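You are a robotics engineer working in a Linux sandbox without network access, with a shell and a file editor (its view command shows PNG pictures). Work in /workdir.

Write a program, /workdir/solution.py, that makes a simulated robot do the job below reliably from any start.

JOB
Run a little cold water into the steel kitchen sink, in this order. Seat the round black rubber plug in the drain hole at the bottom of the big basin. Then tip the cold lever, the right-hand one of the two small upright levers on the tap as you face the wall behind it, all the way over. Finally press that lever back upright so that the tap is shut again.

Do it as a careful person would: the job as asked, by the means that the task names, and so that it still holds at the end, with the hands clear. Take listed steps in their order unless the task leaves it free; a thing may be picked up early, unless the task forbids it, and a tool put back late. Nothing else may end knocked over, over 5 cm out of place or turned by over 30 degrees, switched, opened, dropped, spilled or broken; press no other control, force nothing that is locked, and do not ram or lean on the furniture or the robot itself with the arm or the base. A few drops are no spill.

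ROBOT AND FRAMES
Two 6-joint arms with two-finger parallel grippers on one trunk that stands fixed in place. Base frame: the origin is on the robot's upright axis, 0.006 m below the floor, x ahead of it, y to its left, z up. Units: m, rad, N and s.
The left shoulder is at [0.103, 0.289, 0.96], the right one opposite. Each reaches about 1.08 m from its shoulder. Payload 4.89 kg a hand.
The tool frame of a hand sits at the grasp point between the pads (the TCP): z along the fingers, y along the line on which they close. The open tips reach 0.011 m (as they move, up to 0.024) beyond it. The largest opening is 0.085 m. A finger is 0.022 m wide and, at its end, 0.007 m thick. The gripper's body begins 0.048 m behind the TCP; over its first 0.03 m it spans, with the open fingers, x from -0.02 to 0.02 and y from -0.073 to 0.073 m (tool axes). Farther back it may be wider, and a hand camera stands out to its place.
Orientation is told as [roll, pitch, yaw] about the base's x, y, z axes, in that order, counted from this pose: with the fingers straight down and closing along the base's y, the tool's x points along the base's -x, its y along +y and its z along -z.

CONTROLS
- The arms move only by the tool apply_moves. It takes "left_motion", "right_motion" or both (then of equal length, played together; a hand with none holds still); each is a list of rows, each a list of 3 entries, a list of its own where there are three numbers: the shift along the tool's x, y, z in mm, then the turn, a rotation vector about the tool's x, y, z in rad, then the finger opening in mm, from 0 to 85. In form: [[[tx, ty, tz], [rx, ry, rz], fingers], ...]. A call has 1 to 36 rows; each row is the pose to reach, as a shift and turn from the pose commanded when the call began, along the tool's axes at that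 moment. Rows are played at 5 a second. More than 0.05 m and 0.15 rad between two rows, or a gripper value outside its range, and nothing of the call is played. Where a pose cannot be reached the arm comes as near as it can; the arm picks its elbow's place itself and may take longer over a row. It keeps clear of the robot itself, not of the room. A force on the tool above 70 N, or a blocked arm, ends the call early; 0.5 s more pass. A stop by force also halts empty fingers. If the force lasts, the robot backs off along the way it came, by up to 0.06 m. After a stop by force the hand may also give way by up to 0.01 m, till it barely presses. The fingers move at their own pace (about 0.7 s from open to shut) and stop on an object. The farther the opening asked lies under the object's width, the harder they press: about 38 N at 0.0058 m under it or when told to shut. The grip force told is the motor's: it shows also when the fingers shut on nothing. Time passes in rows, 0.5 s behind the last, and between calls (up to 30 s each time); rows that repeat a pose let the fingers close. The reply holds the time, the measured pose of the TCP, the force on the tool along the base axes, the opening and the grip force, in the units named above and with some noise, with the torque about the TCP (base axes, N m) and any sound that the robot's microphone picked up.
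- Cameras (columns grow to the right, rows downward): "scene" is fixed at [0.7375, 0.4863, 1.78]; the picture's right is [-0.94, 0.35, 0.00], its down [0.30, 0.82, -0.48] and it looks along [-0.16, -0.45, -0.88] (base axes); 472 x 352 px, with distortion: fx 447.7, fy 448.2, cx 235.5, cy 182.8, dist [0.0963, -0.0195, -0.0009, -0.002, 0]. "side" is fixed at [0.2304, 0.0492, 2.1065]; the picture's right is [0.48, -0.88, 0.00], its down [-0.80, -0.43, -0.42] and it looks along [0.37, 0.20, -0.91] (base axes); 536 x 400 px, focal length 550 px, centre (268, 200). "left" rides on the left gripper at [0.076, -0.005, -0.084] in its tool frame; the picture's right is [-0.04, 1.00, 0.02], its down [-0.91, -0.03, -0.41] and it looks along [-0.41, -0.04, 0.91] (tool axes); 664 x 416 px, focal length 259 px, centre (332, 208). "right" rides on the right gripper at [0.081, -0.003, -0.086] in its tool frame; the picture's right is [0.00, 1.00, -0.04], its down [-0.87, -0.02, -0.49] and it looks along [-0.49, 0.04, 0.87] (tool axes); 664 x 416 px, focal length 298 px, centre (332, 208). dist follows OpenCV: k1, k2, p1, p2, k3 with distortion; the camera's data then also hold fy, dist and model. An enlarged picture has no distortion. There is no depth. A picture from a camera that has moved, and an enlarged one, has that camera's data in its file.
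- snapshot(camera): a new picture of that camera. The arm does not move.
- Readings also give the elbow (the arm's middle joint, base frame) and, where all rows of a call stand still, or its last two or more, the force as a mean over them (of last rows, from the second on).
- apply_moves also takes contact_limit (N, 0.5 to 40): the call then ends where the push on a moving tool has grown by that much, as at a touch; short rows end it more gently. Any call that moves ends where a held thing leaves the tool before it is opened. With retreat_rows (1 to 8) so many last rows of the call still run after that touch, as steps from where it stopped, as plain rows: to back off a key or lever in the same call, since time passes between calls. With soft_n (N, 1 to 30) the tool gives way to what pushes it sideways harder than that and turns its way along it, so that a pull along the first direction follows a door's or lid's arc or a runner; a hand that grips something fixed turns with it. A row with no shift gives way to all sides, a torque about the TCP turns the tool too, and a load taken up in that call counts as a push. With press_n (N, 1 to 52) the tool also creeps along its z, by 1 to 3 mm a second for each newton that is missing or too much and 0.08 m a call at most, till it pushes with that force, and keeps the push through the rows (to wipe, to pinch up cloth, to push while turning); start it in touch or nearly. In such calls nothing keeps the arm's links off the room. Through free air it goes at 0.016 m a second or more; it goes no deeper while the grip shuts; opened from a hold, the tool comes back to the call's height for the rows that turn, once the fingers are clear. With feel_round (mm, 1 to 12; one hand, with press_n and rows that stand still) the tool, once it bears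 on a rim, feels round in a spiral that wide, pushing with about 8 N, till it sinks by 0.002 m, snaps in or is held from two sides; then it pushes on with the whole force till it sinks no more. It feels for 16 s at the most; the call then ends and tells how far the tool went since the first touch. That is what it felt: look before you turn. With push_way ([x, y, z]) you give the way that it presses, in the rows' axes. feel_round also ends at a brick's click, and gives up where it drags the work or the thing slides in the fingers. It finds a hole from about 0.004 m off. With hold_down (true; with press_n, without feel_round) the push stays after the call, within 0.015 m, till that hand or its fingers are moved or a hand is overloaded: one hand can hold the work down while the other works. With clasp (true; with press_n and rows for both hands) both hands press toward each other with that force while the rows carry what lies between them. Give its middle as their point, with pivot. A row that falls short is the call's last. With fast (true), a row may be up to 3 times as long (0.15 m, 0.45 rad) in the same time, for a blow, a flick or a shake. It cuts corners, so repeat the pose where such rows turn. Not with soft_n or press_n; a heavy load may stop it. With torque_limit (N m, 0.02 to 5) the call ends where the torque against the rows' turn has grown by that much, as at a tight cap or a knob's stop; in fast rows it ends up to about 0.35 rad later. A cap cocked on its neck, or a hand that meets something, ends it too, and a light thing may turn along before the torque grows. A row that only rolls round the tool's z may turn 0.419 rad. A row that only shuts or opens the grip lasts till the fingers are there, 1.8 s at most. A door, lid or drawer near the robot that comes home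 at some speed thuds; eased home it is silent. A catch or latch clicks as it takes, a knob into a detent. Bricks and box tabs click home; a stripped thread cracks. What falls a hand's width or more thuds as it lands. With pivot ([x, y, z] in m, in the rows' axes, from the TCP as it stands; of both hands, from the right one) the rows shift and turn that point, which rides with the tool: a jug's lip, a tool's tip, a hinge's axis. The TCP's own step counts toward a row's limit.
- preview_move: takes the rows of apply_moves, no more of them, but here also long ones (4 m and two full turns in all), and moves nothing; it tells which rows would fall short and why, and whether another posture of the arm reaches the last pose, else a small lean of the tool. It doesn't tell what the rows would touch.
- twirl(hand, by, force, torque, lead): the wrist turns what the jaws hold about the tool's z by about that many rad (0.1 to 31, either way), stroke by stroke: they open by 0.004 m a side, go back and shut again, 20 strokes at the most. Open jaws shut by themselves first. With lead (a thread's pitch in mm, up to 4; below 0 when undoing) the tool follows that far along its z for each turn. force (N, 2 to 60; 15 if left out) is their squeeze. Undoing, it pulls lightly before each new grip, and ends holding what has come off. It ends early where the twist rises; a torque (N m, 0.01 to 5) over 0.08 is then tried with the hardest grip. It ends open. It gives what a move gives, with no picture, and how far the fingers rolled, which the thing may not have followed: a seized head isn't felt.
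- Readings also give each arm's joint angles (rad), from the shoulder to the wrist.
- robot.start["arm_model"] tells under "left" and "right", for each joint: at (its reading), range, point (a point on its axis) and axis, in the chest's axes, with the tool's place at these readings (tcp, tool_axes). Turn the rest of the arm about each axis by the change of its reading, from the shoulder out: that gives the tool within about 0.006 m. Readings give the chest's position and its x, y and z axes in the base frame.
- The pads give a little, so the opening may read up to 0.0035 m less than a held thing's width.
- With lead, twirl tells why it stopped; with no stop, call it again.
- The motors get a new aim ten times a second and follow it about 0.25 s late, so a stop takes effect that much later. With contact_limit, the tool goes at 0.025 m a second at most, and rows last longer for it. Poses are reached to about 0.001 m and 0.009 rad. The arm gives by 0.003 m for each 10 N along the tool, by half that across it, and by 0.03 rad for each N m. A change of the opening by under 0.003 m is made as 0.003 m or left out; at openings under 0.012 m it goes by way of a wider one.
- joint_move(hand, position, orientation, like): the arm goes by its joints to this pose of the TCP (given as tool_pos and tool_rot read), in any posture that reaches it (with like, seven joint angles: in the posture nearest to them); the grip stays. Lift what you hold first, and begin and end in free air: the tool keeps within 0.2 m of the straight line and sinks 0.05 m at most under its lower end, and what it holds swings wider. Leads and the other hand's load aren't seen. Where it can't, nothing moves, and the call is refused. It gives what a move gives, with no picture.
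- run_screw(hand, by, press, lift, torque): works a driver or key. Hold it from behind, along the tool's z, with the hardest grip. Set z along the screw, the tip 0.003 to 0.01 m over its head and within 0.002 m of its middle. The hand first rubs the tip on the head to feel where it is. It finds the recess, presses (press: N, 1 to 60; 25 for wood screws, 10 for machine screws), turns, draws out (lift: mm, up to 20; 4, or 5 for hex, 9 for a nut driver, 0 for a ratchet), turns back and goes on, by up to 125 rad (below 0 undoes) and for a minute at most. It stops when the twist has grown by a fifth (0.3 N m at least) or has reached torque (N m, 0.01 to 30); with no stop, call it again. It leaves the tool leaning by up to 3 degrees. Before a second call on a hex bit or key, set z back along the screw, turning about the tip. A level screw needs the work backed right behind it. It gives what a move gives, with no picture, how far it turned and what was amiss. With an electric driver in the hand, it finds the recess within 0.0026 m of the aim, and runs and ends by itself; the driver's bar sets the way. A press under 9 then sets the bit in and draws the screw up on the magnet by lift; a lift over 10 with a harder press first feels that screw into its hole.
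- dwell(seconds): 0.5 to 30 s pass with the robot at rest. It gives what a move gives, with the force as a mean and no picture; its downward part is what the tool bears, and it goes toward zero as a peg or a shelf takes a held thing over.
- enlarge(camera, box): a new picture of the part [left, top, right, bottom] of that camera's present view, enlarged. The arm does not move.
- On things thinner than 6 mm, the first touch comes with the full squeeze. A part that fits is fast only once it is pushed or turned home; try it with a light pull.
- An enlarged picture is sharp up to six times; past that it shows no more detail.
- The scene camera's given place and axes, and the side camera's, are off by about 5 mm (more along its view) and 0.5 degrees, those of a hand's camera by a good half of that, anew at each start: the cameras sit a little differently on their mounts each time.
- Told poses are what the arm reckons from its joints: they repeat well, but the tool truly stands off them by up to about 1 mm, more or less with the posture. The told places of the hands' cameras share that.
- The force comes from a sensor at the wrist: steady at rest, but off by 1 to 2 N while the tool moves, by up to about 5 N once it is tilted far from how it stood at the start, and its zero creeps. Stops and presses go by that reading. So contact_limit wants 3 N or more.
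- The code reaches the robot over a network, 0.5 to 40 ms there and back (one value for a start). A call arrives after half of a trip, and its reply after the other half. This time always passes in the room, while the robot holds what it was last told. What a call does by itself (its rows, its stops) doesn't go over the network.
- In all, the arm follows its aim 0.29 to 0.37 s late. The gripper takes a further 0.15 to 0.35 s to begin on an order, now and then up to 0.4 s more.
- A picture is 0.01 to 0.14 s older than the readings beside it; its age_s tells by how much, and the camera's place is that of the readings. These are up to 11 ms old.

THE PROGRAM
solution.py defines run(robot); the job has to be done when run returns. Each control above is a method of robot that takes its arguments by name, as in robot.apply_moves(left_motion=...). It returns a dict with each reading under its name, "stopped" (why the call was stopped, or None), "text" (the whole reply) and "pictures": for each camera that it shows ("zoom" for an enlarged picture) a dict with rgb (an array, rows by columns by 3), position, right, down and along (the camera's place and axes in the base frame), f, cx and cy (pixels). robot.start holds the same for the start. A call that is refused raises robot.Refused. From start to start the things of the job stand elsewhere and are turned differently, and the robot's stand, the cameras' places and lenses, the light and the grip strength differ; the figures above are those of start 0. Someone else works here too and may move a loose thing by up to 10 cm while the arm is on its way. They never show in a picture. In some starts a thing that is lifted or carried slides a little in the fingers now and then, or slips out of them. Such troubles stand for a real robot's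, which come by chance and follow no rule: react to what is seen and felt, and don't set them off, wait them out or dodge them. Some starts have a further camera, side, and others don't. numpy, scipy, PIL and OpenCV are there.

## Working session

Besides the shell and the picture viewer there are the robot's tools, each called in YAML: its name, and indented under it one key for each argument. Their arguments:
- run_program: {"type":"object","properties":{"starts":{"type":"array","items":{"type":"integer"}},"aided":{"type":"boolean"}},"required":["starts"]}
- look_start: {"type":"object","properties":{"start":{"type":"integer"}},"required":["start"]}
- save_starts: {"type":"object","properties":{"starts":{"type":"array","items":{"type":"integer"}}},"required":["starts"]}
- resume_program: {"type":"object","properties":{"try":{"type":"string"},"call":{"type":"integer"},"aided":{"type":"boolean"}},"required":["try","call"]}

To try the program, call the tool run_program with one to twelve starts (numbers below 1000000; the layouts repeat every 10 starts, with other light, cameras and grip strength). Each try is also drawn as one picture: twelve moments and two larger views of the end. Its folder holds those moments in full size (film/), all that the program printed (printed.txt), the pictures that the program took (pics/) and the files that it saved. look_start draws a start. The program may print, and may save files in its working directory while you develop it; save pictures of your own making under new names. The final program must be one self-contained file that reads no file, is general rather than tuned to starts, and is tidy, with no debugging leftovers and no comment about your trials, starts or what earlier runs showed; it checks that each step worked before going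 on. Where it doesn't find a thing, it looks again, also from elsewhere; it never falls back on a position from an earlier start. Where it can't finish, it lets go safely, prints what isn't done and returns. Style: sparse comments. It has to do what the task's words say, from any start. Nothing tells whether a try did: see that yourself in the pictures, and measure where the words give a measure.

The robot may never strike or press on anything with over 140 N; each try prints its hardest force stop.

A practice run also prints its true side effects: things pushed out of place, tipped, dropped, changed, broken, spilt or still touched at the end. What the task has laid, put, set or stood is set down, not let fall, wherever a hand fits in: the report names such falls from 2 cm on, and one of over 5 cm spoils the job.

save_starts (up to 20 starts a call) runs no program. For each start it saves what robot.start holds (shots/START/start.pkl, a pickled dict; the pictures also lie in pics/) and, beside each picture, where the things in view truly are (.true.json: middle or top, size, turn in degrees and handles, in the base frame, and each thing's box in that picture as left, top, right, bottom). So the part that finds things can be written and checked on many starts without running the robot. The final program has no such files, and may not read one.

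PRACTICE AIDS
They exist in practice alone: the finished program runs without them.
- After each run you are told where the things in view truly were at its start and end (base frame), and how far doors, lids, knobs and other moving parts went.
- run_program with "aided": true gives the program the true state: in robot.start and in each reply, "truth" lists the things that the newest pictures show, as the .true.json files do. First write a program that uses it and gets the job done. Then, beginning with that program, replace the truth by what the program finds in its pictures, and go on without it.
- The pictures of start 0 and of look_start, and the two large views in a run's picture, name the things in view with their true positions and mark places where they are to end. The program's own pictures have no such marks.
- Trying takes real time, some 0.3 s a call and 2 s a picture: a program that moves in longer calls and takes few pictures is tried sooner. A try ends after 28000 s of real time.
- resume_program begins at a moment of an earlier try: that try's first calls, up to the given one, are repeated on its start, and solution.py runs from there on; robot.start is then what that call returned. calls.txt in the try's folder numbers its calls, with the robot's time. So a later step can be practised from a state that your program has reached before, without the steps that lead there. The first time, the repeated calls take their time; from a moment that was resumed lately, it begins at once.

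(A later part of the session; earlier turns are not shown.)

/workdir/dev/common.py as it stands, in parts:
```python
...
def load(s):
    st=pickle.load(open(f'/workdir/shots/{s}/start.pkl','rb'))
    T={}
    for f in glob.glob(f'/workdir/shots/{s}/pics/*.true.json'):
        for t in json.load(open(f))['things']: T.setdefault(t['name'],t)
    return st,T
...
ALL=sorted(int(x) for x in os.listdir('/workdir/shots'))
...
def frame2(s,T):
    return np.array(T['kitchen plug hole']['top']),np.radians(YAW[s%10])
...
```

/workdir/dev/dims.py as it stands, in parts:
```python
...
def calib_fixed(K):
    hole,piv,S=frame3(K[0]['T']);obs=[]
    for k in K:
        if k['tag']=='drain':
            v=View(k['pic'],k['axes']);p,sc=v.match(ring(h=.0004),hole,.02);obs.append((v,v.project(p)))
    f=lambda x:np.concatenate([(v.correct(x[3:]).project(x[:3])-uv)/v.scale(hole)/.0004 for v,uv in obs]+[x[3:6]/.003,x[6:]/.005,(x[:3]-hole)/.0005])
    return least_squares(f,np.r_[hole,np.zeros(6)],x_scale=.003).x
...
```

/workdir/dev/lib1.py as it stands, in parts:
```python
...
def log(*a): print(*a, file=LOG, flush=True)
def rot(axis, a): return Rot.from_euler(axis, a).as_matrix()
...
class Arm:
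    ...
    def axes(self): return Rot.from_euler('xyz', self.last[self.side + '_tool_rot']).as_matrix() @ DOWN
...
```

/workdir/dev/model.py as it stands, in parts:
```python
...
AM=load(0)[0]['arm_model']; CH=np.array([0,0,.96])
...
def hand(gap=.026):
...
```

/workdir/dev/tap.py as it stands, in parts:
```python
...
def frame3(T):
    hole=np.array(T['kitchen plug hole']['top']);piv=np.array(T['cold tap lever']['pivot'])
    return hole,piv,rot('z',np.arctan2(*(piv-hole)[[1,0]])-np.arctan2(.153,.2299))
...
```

```bash
cd /workdir/dev && df -h /workdir | tail -1 && python -c "
from model import *
print(AM['left']['range'],AM['left']['at'])
S=load(0)[0];print([k for k in S]);print({k:v for k,v in S['pictures']['scene'].items() if k!='rgb'})
print(np.round(AM['left']['point'],3))
for s in (46,1,7,18):
    S,T=load(s);print(s,S['left_tool_pos'],S['right_tool_pos'],S['left_joint angles'],T['kitchen plug hole']['top'])
A=[]
for s in ALL:
    S,T=load(s);h,th=frame2(s,T);A.append(np.r_[(S['left_tool_pos']-h)@rot('z',th),(S['right_tool_pos']-h)@rot('z',th),S['left_tool_pos'],S['right_tool_pos']])
print(np.min(A,0).round(2),np.max(A,0).round(2),sep='\n')
"; cat ../runs/012_start7/log.txt | cut -c1-260
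```

```text
/dev/vda        252G  2.4G   79G   3% /
[[-2.96706, 2.96706], [-1.65806, 1.95477], [0.0, 0.0], [0.03491, 2.86234], [-1.15192, 4.76475], [-2.96706, 2.96706], [-3.05433, 3.05433]] [-0.3187, -0.16284, 0.0, 1.57115, 1.40796, 1.57132, -0.31992]
['stopped', 'text', 'time_s', 'left_tool_pos', 'left_tool_rot', 'left_contact_force', 'left_ft_torque', 'left_opening', 'left_finger_force', 'left_joint angles', 'left_elbow', 'right_tool_pos', 'right_tool_rot', 'right_contact_force', 'right_ft_torque', 'right_opening', 'right_finger_force', 'right_joint angles', 'right_elbow', 'chest position', 'chest axes', 'pictures', 'arm_model']
{'position': array([0.7375, 0.4863, 1.78  ]), 'right': array([-0.9381,  0.3463,  0.    ]), 'down': array([ 0.3045,  0.8249, -0.4763]), 'along': array([-0.1649, -0.4468, -0.8793]), 'f': 447.7, 'cx': 235.5, 'cy': 182.8, 'fy': 448.2, 'dist': array([ 0.0963, -0.0195, -0.0009, -0.002 ,  0.    ]), 'model': 'radial', 'age_s': 0.074}
[[ 0.06   0.42   0.   ]
 [ 0.103  0.289  0.   ]
 [ 0.103  0.289  0.   ]
 [-0.003  0.392  0.419]
 [ 0.364  0.513  0.483]
 [ 0.404  0.392  0.483]
 [ 0.499  0.424  0.383]]
46 [0.3341, 0.4498, 1.1539] [0.388, 0.004, 1.2364] [-0.616, -0.604, 0.0, 1.953, 1.349, 1.571, -0.616] [0.588, 0.812, 0.756]
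1 [0.5206, 0.2075, 1.165] [0.5096, -0.2323, 1.1504] [0.164, -0.005, 0.0, 1.52, 1.515, 1.571, 0.164] [0.663, -0.2, 0.756]
7 [0.5048, 0.4563, 1.1415] [0.4708, -0.0565, 1.176] [-0.386, -0.157, 0.0, 1.719, 1.564, 1.571, -0.387] [0.857, 0.28, 0.742]
18 [0.5039, 0.2455, 1.2225] [0.5157, -0.2198, 1.1269] [0.091, -0.061, 0.0, 1.426, 1.367, 1.571, 0.087] [0.75, -0.134, 0.742]
[-0.49 -0.33  0.37 -0.46 -0.78  0.37  0.14  0.09  1.12  0.37 -0.36  1.12]
[ 0.04  0.45  0.48 -0.08  0.01  0.48  0.64  0.8   1.24  0.56  0.07  1.24]
right [ 0.4708 -0.0565  1.242 ] err [-0.3  0.1 -0.3] F [ 0.3 -0.3 -0.5] open 0.0852 None 1.3 []
{'stopped': None, 'text': 'left hand would fall short: row 2 (row 2: joint 3 at its end (1 is at the shoulder); short by 0.412 m and 0.0 rad; no clear posture reaches the last pose from here)', 'left hand would fall short': 'row 2 (row 2: joint 3 at its end (1
{'stopped': None, 'text': 'every row is in reach', 'every row is in reach': '', 'pictures': {}}
left [0.5031 0.414  1.112 ] err [-0.5 -0.4  0. ] F [-0.8  0.8  0.1] open 0.0852 None 2.4 []
left [0.7818 0.4031 1.112 ] err [-0.2  0.  -0.2] F [-1.3  0.3  0.1] open 0.0852 None 4.5 []
    over plug [0.05  0.262 0.134] 0 lever 0.0 False
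left [0.7483 0.2843 0.9671] err [-0.7  0.3 -0.5] F [-0.7  0.5 -0.1] open 0.0852 None 6.2 []
    drain plug [0.05  0.262 0.134] 0 lever 0.0 False
left [0.8179 0.3649 0.9631] err [-0.3  0.5 -0.5] F [-0.9  0.  -0.1] open 0.0852 None 8.6 []
    drain plug [0.05  0.262 0.134] 0 lever 0.0 False
left [0.849  0.2803 0.8216] err [-0.   0.1 -0.7] F [-0.6  0.2  0.4] open 0.0852 None 11.2 []
    drain plug [0.05  0.262 0.134] 0 lever 0.0 False
left [0.857 0.28  0.942] err [-0.5 -0.1 -0.3] F [-0.3 -0.2 -0.6] open 0.0852 None 13.5 []
    drain plug [0.05  0.262 0.134] 0 lever 0.0 False
left [0.809  0.3319 0.992 ] err [-0.4  0.1 -0.5] F [-0.2  0.4 -0.3] open 0.0852 None 14.8 []
left [0.8717 0.5356 1.0551] err [-0.5  0.2 -0.1] F [-0.8  0.6 -0.2] open 0.0852 None 17.1 []
    tray plug [0.05  0.262 0.134] 0 lever 0.0 False
    trayz plug [0.05  0.262 0.134] 0 lever 0.0 False
left [1.0074 0.5021 1.1134] err [ 0.1 -0.6 -0.3] F [-1.8  0.5  0.6] open 0.0852 None 19.4 []
    tap plug [0.05  0.262 0.134] 0 lever 0.0 False
    tapw plug [0.05  0.262 0.134] 0 lever 0.0 False
left [0.9718 0.4105 1.1074] err [-0.4  0.2  0.1] F [-0.8  1.2  0.5] open 0.0852 None 21.5 []
    tap plug [0.05  0.262 0.134] 0 lever 0.0 False
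    tapw plug [0.05  0.262 0.134] 0 lever 0.0 False
left [0.917 0.54  1.006] err [ 0.3 -0.2  0.5] F [-0.3 -0.8  0.1] open 0.0852 None 23.6 []
    plug plug [0.05  0.262 0.134] 0 lever 0.0 False
left [0.917 0.54  0.946] err [-0.7  0.3  0. ] F [0.4 0.1 1.1] open 0.0852 None 24.7 []
    plug plug [0.05  0.262 0.134] 0 lever 0.0 False
left [0.917 0.54  0.931] err [ 0.1  0.2 -0.5] F [-0.2  0.   0.6] open 0.036 None 26.2 []
left [0.917  0.54   0.9095] err [ 0.1  0.1 -0.4] F [-0.1  0.   0. ] open 0.036 None 28.1 []
left [0.917  0.54   0.9095] err [ 0.1  0.  -0.3] F [ 0.1 -0.5  0.1] open 0.0175 None 29.3 []
left [0.917 0.54  0.946] err [-0.6  0.4 -0.5] F [-0.4 -0.1 -0.1] open 0.0175 None 30.2 []
    held plug [0.049 0.263 0.171] 0 lever 0.0 False
left [0.857 0.28  0.812] err [ 0.1  0.5 -0.6] F [-0.1  0.3 -0.3] open 0.0175 None 33.7 []
    held plug [-0.     0.001  0.037] 0 lever 0.0 False
left [0.857 0.28  0.762] err [ 0.4 -0.5 12.1] F [-1.   0.4  1. ] open 0.0175 stopped in row 17 (left hand): the force on the tool changed by as much as was asked; the commanded pose now lies on the row's line, as far along as the tool got 37.6 []
left [0.8574 0.2795 0.7741] err [-0.9 -0.1  0.2] F [-0.7 -0.1  0. ] open 0.0401 None 39.0 []
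left [0.857 0.28  0.852] err [-0.8  0.4 -0.4] F [ 0.2  0.4 -0.6] open 0.0852 None 40.7 []
    seated plug [ 0.001  0.001 -0.001] 0 lever 0.0 False
left [0.857 0.28  0.942] err [-0.7 -0.2 -0.2] F [-0.5  0.2 -0.3] open 0.0852 None 42.0 []
    basin plug [ 0.001  0.001 -0.001] 0 lever 0.0 False
left [0.8409 0.3807 1.022 ] err [-0.2  0.5  0.2] F [-0.5  0.2 -1. ] open 0.0281 None 43.5 []
left [0.8949 0.4363 1.0724] err [-0.7 -0.5  0.8] F [-0.8  0.5 -0.2] open 0.0281 None 47.6 []
left [1.0357 0.4114 1.0338] err [-0.1  0.8  1.1] F [-1.7  0.7 -0.8] open 0.0281 None 49.9 []
    lever plug [ 0.001  0.001 -0.001] 0 lever 0.0 False
left [1.0766 0.3903 0.9952] err [-0.3  0.5  0.4] F [-2.2  1.4 -0.6] open 0.0281 None 54.1 []
    lever plug [ 0.001  0.001 -0.001] 0 lever 0.0 False
left [1.037  0.3999 0.9665] err [-0.2 -2.1  2. ] F [ 0. -3.  4.] open 0.0293 None 57.6 []
left [1.0337 0.3993 0.9458] err [-0.2 -1.1 15.4] F [-0.3 -0.9  2.7] open 0.0288 stopped in row 13 (left hand): the force on the tool changed by as much as was asked; the commanded pose now lies on the row's line, as far along as the tool got 60.8 []
    lever plug [ 0.001  0.001 -0.001] 0 lever 75.0 False
left [1.0424 0.3893 0.9666] err [-0.4  2.8 -1.9] F [-2.   1.  -0.7] open 0.0281 None 61.9 []
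    lever plug [ 0.001  0.001 -0.001] 0 lever 75.0 False
left [1.0704 0.3908 1.0082] err [-1.4  4.1 -1.1] F [-7.3  3.9 -0.3] open 0.0288 None 65.5 []
left [1.091  0.3899 1.0103] err [-10.4   4.6   0.2] F [-5.1  1.8 -0.6] open 0.0283 stopped in row 14 (left hand): the force on the tool changed by as much as was asked; the commanded pose now lies on the row's line, as far along as the tool got 68.7 []
    lever plug [ 0.001  0.001 -0.001] 0 lever -0.0 False
left [1.0332 0.4126 1.0449] err [ 0.2 -1.4 -0.9] F [-1.7  0.1 -0.5] open 0.0281 None 71.0 []
    lever plug [ 0.001  0.001 -0.001] 0 lever -0.0 False
left [0.8949 0.4363 1.0724] err [ 0.9 -2.  -2.1] F [-0.9  0.2  0.1] open 0.0281 None 72.7 []
left [0.817  0.2816 0.982 ] err [ 0.9 -2.5 -2. ] F [-0.3  0.7  0. ] open 0.0852 None 76.5 []
    wet plug [ 0.001  0.001 -0.001] 0 lever -0.0 False
```

```bash
cd /workdir/dev && cat > p1.py <<'E'
"""Plug the kitchen sink, then open and shut the cold tap, all with the left hand."""
import cv2
import numpy as np
from scipy.optimize import least_squares, minimize
from scipy.spatial.transform import Rotation as Rot

UP = np.array([0.0, 0.0, 1.0])
LEVEL = np.eye(3)[:2]
DOWN = np.diag([-1.0, 1.0, -1.0])
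USUAL_WORKTOP = 0.9

# The sink's shape in its own frame: origin on the drain, x toward the wall, y left, z up.
TOP = 0.1487
BASIN = (0.0, -0.001), (0.177, 0.160), 0.05
TRAY = (0.0085, 0.2563), (0.1155, 0.0395), 0.029
TRAY_FLOOR = 0.135
RIBS = (0.146, 0.05, -0.045, -0.14)
FRONT, RIGHT, BACK = -0.233, -0.2, 0.365
TAP = np.array([0.2299, 0.153, 0.2075])
LEVER_ROOT = np.array([-0.001, -0.0345, 0.013])
LEVER_TIP = np.array([-0.004, -0.0405, 0.045])
LEVER_RADIUS = 0.0042
LEVER_OPEN = 75
PLUG_RADIUS, PLUG_FACE = 0.026, 0.008
KNOB_RADIUS, KNOB_HEIGHT = 0.0087, 0.0214
FINGER_REACH = 0.0225


class Trouble(Exception):
    pass


def rot(axis, angle):
    return Rot.from_euler(axis, angle).as_matrix()


def unit(v):
    return v / (np.linalg.norm(v, axis=-1, keepdims=True) + 1e-12)


def attitude(heading=0.0, lean=0.0, roll=0.0):
    """Tool axes with the fingers leaning from straight down toward the heading."""
    return rot('z', heading) @ rot('y', -lean) @ rot('z', roll) @ DOWN


def outside(shape, points):
    """Signed distance in plan from a rounded rectangle."""
    centre, half, radius = shape
    q = np.abs(points[..., :2] - centre) - half + radius
    return np.linalg.norm(np.maximum(q, 0), axis=-1) + np.minimum(q.max(-1), 0) - radius


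def surface(points):
    return np.select([outside(BASIN, points) < 0, outside(TRAY, points) < 0], [0.0, TRAY_FLOOR], TOP)


def grid(xs, ys):
    return np.stack(np.meshgrid(xs, ys), -1).reshape(-1, 2)


# An outline is an array of rows [x, y, z, tangent x, tangent y, tangent z].

def stroke(a, b, step=0.002):
    a, b = np.array(a, float), np.array(b, float)
    n = max(2, int(np.linalg.norm(b - a) / step))
    return np.hstack([a + np.outer((np.arange(n) + 0.5) / n, b - a), np.tile(unit(b - a), (n, 1))])


def arc(centre, radius, start=0.0, span=2 * np.pi, step=0.003):
    n = max(4, int(radius * span / step))
    a = start + span * (np.arange(n) + 0.5) / n
    return np.hstack([centre + radius * np.c_[np.cos(a), np.sin(a), 0 * a], np.c_[-np.sin(a), np.cos(a), 0 * a]])


def moved(outline, turn, shift=0.0):
    return np.hstack([outline[:, :3] @ turn.T + shift, outline[:, 3:] @ turn.T])


def rim(shape, step=0.004):
    centre, half, r = shape
    sides = []
    for k in range(4):
        a, b = half[k % 2], half[1 - k % 2]
        side = np.vstack([stroke([a, r - b, 0], [a, b - r, 0], step), arc([a - r, b - r, 0], r, 0, np.pi / 2, step)])
        sides.append(moved(side, rot('z', k * np.pi / 2), [*centre, TOP]))
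    return np.vstack(sides)


def rod(a, b, radius, eye):
    side = radius * unit(np.cross(b - a, a - eye))
    return np.vstack([stroke(a + side, b + side), stroke(a - side, b - side)])


def drain_outline():
    return np.vstack([arc([0, 0, 0], 0.0269), arc([0, 0, 0.0004], 0.019)])


def lever_turn(degrees):
    return rot('y', -np.radians(degrees))


def lever_outline(eye, degrees=0.0, mirror=1):
    root, tip = (TAP + lever_turn(degrees) @ p * [1, mirror, 1] for p in (LEVER_ROOT, LEVER_TIP))
    return rod(root, tip, LEVER_RADIUS, eye)


def tap_outline(eye):
    facing = np.arctan2(*(eye - TAP)[[1, 0]])
    creases = [arc(TAP + h * UP, r, facing - 1.4, 2.8, 0.0015)
               for h, r in ((-0.0545, 0.0266), (0.0215, 0.0206), (0.0343, 0.009))]
    return np.vstack(creases + [rod(TAP - 0.05 * UP, TAP - 0.02 * UP, 0.02, eye),
                                rod(TAP + 0.036 * UP, TAP + 0.07 * UP, 0.0085, eye),
                                lever_outline(eye), lever_outline(eye, mirror=-1)])


PLUG_RIM = arc(PLUG_FACE * UP, PLUG_RADIUS, step=0.004)
PLUG_INSIDE = arc(PLUG_FACE * UP, 0.02, step=0.005)
KNOB_RIM = arc(KNOB_HEIGHT * UP, KNOB_RADIUS, step=0.0025)
KNOB_INSIDE = arc(KNOB_HEIGHT * UP, 0.005)


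def log_blur(rgb, sigma):
    return np.log(cv2.GaussianBlur(rgb.astype(np.float32), (0, 0), sigma) + 12)


def edge_field(rgb, sigma, floor):
    """Per pixel: the doubled-angle edge direction, saturating with contrast, and the log brightness."""
    g = log_blur(rgb, sigma)
    gx, gy = cv2.Sobel(g, -1, 1, 0) * sigma / 8, cv2.Sobel(g, -1, 0, 1) * sigma / 8
    norm = (np.sqrt((gx * gx + gy * gy).mean(2)) + floor) ** 2
    return np.dstack([(gx * gx - gy * gy).mean(2) / norm, (2 * gx * gy).mean(2) / norm, g.mean(2)])


def across(tangent):
    """The doubled-angle direction that edge_field shows on an edge with this tangent."""
    x, y = tangent[..., 0], tangent[..., 1]
    return np.stack([y * y - x * x, -2 * x * y], -1)


def search(score, place, basis, radius, step):
    """Coarse-to-fine search of a plane for the place with the best score."""
    for _ in range(3):
        span = np.arange(-radius, radius + 1e-6, step)
        places = place + grid(span, span) @ basis
        scores = score(places, step)
        place, radius, step = places[scores.argmax()], step * 4 / 3, step / 3
    return place, scores.max()


class View:
    """A picture of the hand camera, with the camera placed in the sink's frame."""

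    def __init__(self, picture, tool, state):
        self.rgb, self.f, self.tool = picture['rgb'], picture['f'], tool
        self.centre = np.array([picture['cx'], picture['cy']]) - 0.5
        self.told_eye = np.array(picture['position'])
        self.told_axes = np.array([picture['right'], picture['down'], picture['along']]).T
        self.fields = {}
        self.place(state)

    def place(self, state):
        back = rot('z', -state[3])
        self.eye = back @ (self.told_eye + self.tool @ state[4:7] - state[:3])
        self.axes = back @ Rot.from_rotvec(self.tool @ state[7:]).as_matrix() @ self.told_axes
        return self

    def project(self, points):
        d = (points - self.eye) @ self.axes
        return self.centre + self.f * d[..., :2] / np.maximum(d[..., 2:], 1e-3)

    def scale(self, point):
        return self.f / max((point - self.eye) @ self.axes[:, 2], 0.05)

    def trace(self, outline, shifts, step):
        """Mean edge agreement and log brightness along the outline, for each shift of it."""
        sigma = round(max(1.0, 0.6 * step * self.scale(shifts.mean(0) + outline[:, :3].mean(0))) * 2) / 2
        if sigma not in self.fields:
            self.fields[sigma] = edge_field(self.rgb, sigma, 0.02)
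        points = shifts[:, None] + outline[:, :3]
        pixels = self.project(points)
        tangent = unit(self.project(points + 1e-4 * outline[:, 3:]) - pixels)
        seen = cv2.remap(self.fields[sigma], pixels.astype(np.float32), None, cv2.INTER_LINEAR)
        return (seen[..., :2] * across(tangent)).sum(-1).mean(1), seen[..., 2].mean(1)

    def plug_score(self, feet, step, turn=np.eye(3)):
        (edge, _), (clutter, dark), (knob, _), (_, bright) = (
            self.trace(moved(part, turn), feet, step) for part in (PLUG_RIM, PLUG_INSIDE, KNOB_RIM, KNOB_INSIDE))
        return 0.5 * edge + 0.3 * knob - 0.3 * np.abs(clutter) + 0.2 * np.tanh(bright - dark)

    def fit_plug(self, guess, radius):
        """The plug's foot, its axis and the score of the fit."""
        foot, _ = search(self.plug_score, guess, LEVEL, radius, 0.002)
        frame = np.array([*LEVEL, 4 * unit(self.eye - foot)]) * 0.001

        def pose(x):
            return foot + x[:3] @ frame, Rot.from_rotvec([0.08 * x[3], 0.08 * x[4], 0]).as_matrix()

        def cost(x, step):
            place, turn = pose(x)
            return 0.002 * x[2:] @ x[2:] - self.plug_score(place[None], step, turn)[0]

        x = np.zeros(5)
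        for step in (0.0016, 0.0007):
            fit = minimize(cost, x, (step,), 'Nelder-Mead', options=dict(
                initial_simplex=x + np.eye(6, 5), xatol=0.05, fatol=0.001, maxfev=250))
            x = fit.x
        place, turn = pose(x)
        return place, turn[:, 2], -fit.fun


class Sink:
    """The sink's pose (x, y, z, yaw), fitted together with the hand camera's mounting error."""
    SPREAD = np.array([0.02] * 3 + [0.05] + [0.003] * 3 + [0.005] * 3)

    def __init__(self, origin, yaw):
        self.state = self.first = np.r_[origin, yaw, np.zeros(6)]
        self.sightings = []

    def to_base(self, place, axes):
        turn = rot('z', self.state[3])
        return self.state[:3] + turn @ place, turn @ axes

    def from_base(self, place, axes):
        back = rot('z', -self.state[3])
        return back @ (place - self.state[:3]), back @ axes

    def misfit(self, state):
        misses = np.array([(view.place(state).project(point) - pixel) / noise
                           for view, point, pixel, noise in self.sightings])
        misses /= (1 + (misses ** 2).sum(1, keepdims=True) / 9) ** 0.35
        return np.r_[misses.ravel(), (state - self.first) / self.SPREAD]

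    def sight(self, view, outline, radius, noise, least=0.25):
        """Find the outline in the view and refine the fit with it; tells whether it was there."""
        shift, score = search(lambda shifts, step: view.trace(outline, shifts, max(step, noise))[0],
                              np.zeros(3), view.axes.T[:2], radius, 0.0015)
        if score < least:
            return False
        point = outline[:, :3].mean(0)
        self.sightings.append((view, point, view.project(point + shift), noise * view.scale(point)))
        self.state = least_squares(self.misfit, self.state, x_scale=self.SPREAD).x
        view.place(self.state)
        return True
E
cat > t1.py <<'E'
from p1 import *
import pickle,time
from dims import calib_fixed,frame3
np.set_printoptions(suppress=True,precision=1,linewidth=170)
for d in ('1','7','18'):
    K=pickle.load(open(f'../runs/012_start{d}/keep.pkl','rb'));x=calib_fixed(K);hole,piv,S=frame3(K[0]['T'])
    st=np.r_[x[:3],np.arctan2(S[1,0],S[0,0]),x[3:]]
    for k in K:
        v=View(k['pic'],k['axes'],st);t=k['T']['sink plug'];p=(np.r_[t['centre'][:2],t['foot_top_z'][0]]-x[:3])@S;t0=time.time()
        if k['tag'] in('plug','seated','wet','drain','tray','basin'):
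            if k['tag']=='drain':p=np.zeros(3)
            f,a,sc=v.fit_plug(p+[.004,-.006,.003],.03);print(d,k['tag'],1000*(f-p),'knob',1000*(f+KNOB_HEIGHT*(a-UP)-p),np.degrees(a[:2]),round(sc,2),round(time.time()-t0,2))
        if k['tag']=='over':
            G=grid(np.arange(FRONT,.22,.003),np.arange(RIGHT,.42,.003));G=np.c_[G,surface(G)]
            sc=np.concatenate([v.plug_score(g,.003) for g in np.array_split(G,8)]);o=[]
            for i in range(3):
                b=G[sc.argmax()];o.append((1000*(b-p),round(sc.max(),2)));sc[np.linalg.norm(G-b,axis=1)<.03]=-1
            print(d,o,time.time()-t0)
E
python t1.py
```

```text
1 [(array([0.3, 0.7, 0.1]), np.float64(0.71)), (array([285.3, -50.3,  13.8]), np.float64(0.34)), (array([ -32.7, -455.3,   13.8]), np.float64(0.29))] 0.3362421989440918
1 drain [-8.7  0.2  2.9] knob [-9.2 -1.   2.9] [-1.4 -3.2] 0.2 0.18
1 drain [-5.4  9.6  5.6] knob [-4.  10.   5.6] [3.8 1. ] 0.32 0.19
1 drain [-6.1  0.   1.1] knob [-5.7 -1.5  1. ] [ 1.1 -4.1] 0.25 0.2
1 drain [-21.9 -33.8   3.9] knob [-23.2 -32.6   3.8] [-3.4  3.3] 0.22 0.17
1 tray [-1.5  0.3 -0.5] knob [-0.9 -0.4 -0.6] [ 1.8 -2. ] 0.61 0.11
1 plug [-1.2 -0.2 -1.4] knob [-0.1 -1.  -1.5] [ 2.9 -2. ] 0.73 0.23
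1 plug [-0.5 -0.2 -1.4] knob [-0.1 -1.2 -1.4] [ 1.  -2.6] 0.69 0.18
1 seated [-0.8 -1.5  1.3] knob [ 1.2 -0.4  1.2] [5.3 3. ] 0.78 0.22
1 basin [-2.2 -1.6  2.2] knob [0.  0.1 2. ] [6.  4.6] 0.82 0.1
1 wet [-2.4 -0.9  3.3] knob [-0.5  0.1  3.2] [4.9 2.9] 0.79 0.17
7 [(array([-0.1, -0.7,  1.2]), np.float64(0.53)), (array([56.9,  5.3,  1.2]), np.float64(0.42)), (array([71.9, 92.3, 14.9]), np.float64(0.26))] 0.33513903617858887
7 drain [-7.8  0.5  2.1] knob [-8.3 -0.3  2.1] [-1.4 -2. ] 0.21 0.18
7 drain [-1.7  3.8 -3.5] knob [ 0.4  5.5 -3.7] [5.7 4.6] 0.27 0.18
7 drain [  1.9 -25.6   3.5] knob [  2.6 -25.3   3.5] [2.  0.8] 0.14 0.15
7 drain [-19.4 -35.1   3.3] knob [-18.6 -35.4   3.3] [ 2.1 -0.6] 0.23 0.14
7 tray [-3.3 -1.2  1.7] knob [-1.1 -0.5  1.6] [5.8 1.8] 0.71 0.07
7 plug [-1.6 -1.6  0.1] knob [-0.4 -1.7  0.1] [ 3.1 -0.2] 0.74 0.16
7 plug [-1.3 -1.7 -0.5] knob [-1.1 -1.9 -0.5] [ 0.4 -0.6] 0.67 0.21
7 seated [-1.9 -1.4  0.9] knob [ 0.9 -2.2  0.7] [ 7.4 -2.1] 0.78 0.18
7 basin [-2.3 -1.1  2.6] knob [-0.8 -0.9  2.5] [4.2 0.6] 0.83 0.07
7 wet [-2.8 -1.6  3.1] knob [-0.5 -1.2  3. ] [6.1 1. ] 0.81 0.2
18 [(array([-0.7, -0.6,  0.1]), np.float64(0.69)), (array([212.3, -33.6,  13.8]), np.float64(0.4)), (array([-195.7, -213.6,   13.8]), np.float64(0.25))] 0.3379650115966797
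18 drain [-2.5 -0.3 -3.9] knob [-3.8 -0.2 -3.9] [-3.3  0.1] 0.24 0.2
18 drain [-3.5  9.   3.3] knob [-1.1  9.6  3.2] [6.5 1.4] 0.33 0.18
18 drain [  0.8 -24.1   7.1] knob [  1.7 -23.1   7.1] [2.3 2.6] 0.13 0.18
18 drain [34.5 20.1  3.4] knob [34.9 20.4  3.4] [1.  0.6] 0.19 0.19
18 tray [-3.   1.   2.3] knob [-1.  -0.   2.2] [ 5.4 -2.7] 0.73 0.09
18 plug [-2.6  0.3  1.5] knob [-1.4 -0.8  1.5] [ 3.1 -3.1] 0.72 0.19
18 plug [-1.1 -0.2  0.1] knob [-0.1 -0.4  0.1] [ 2.7 -0.7] 0.62 0.18
18 seated [-1.5 -0.1  1.6] knob [ 0.8 -0.8  1.5] [ 6.2 -2. ] 0.79 0.18
18 basin [-3.8 -0.4  4.6] knob [-1.4 -0.1  4.4] [6.5 1. ] 0.83 0.09
18 wet [-2.6 -0.3  2.2] knob [-0.7 -0.5  2.1] [ 5.  -0.6] 0.83 0.18
```

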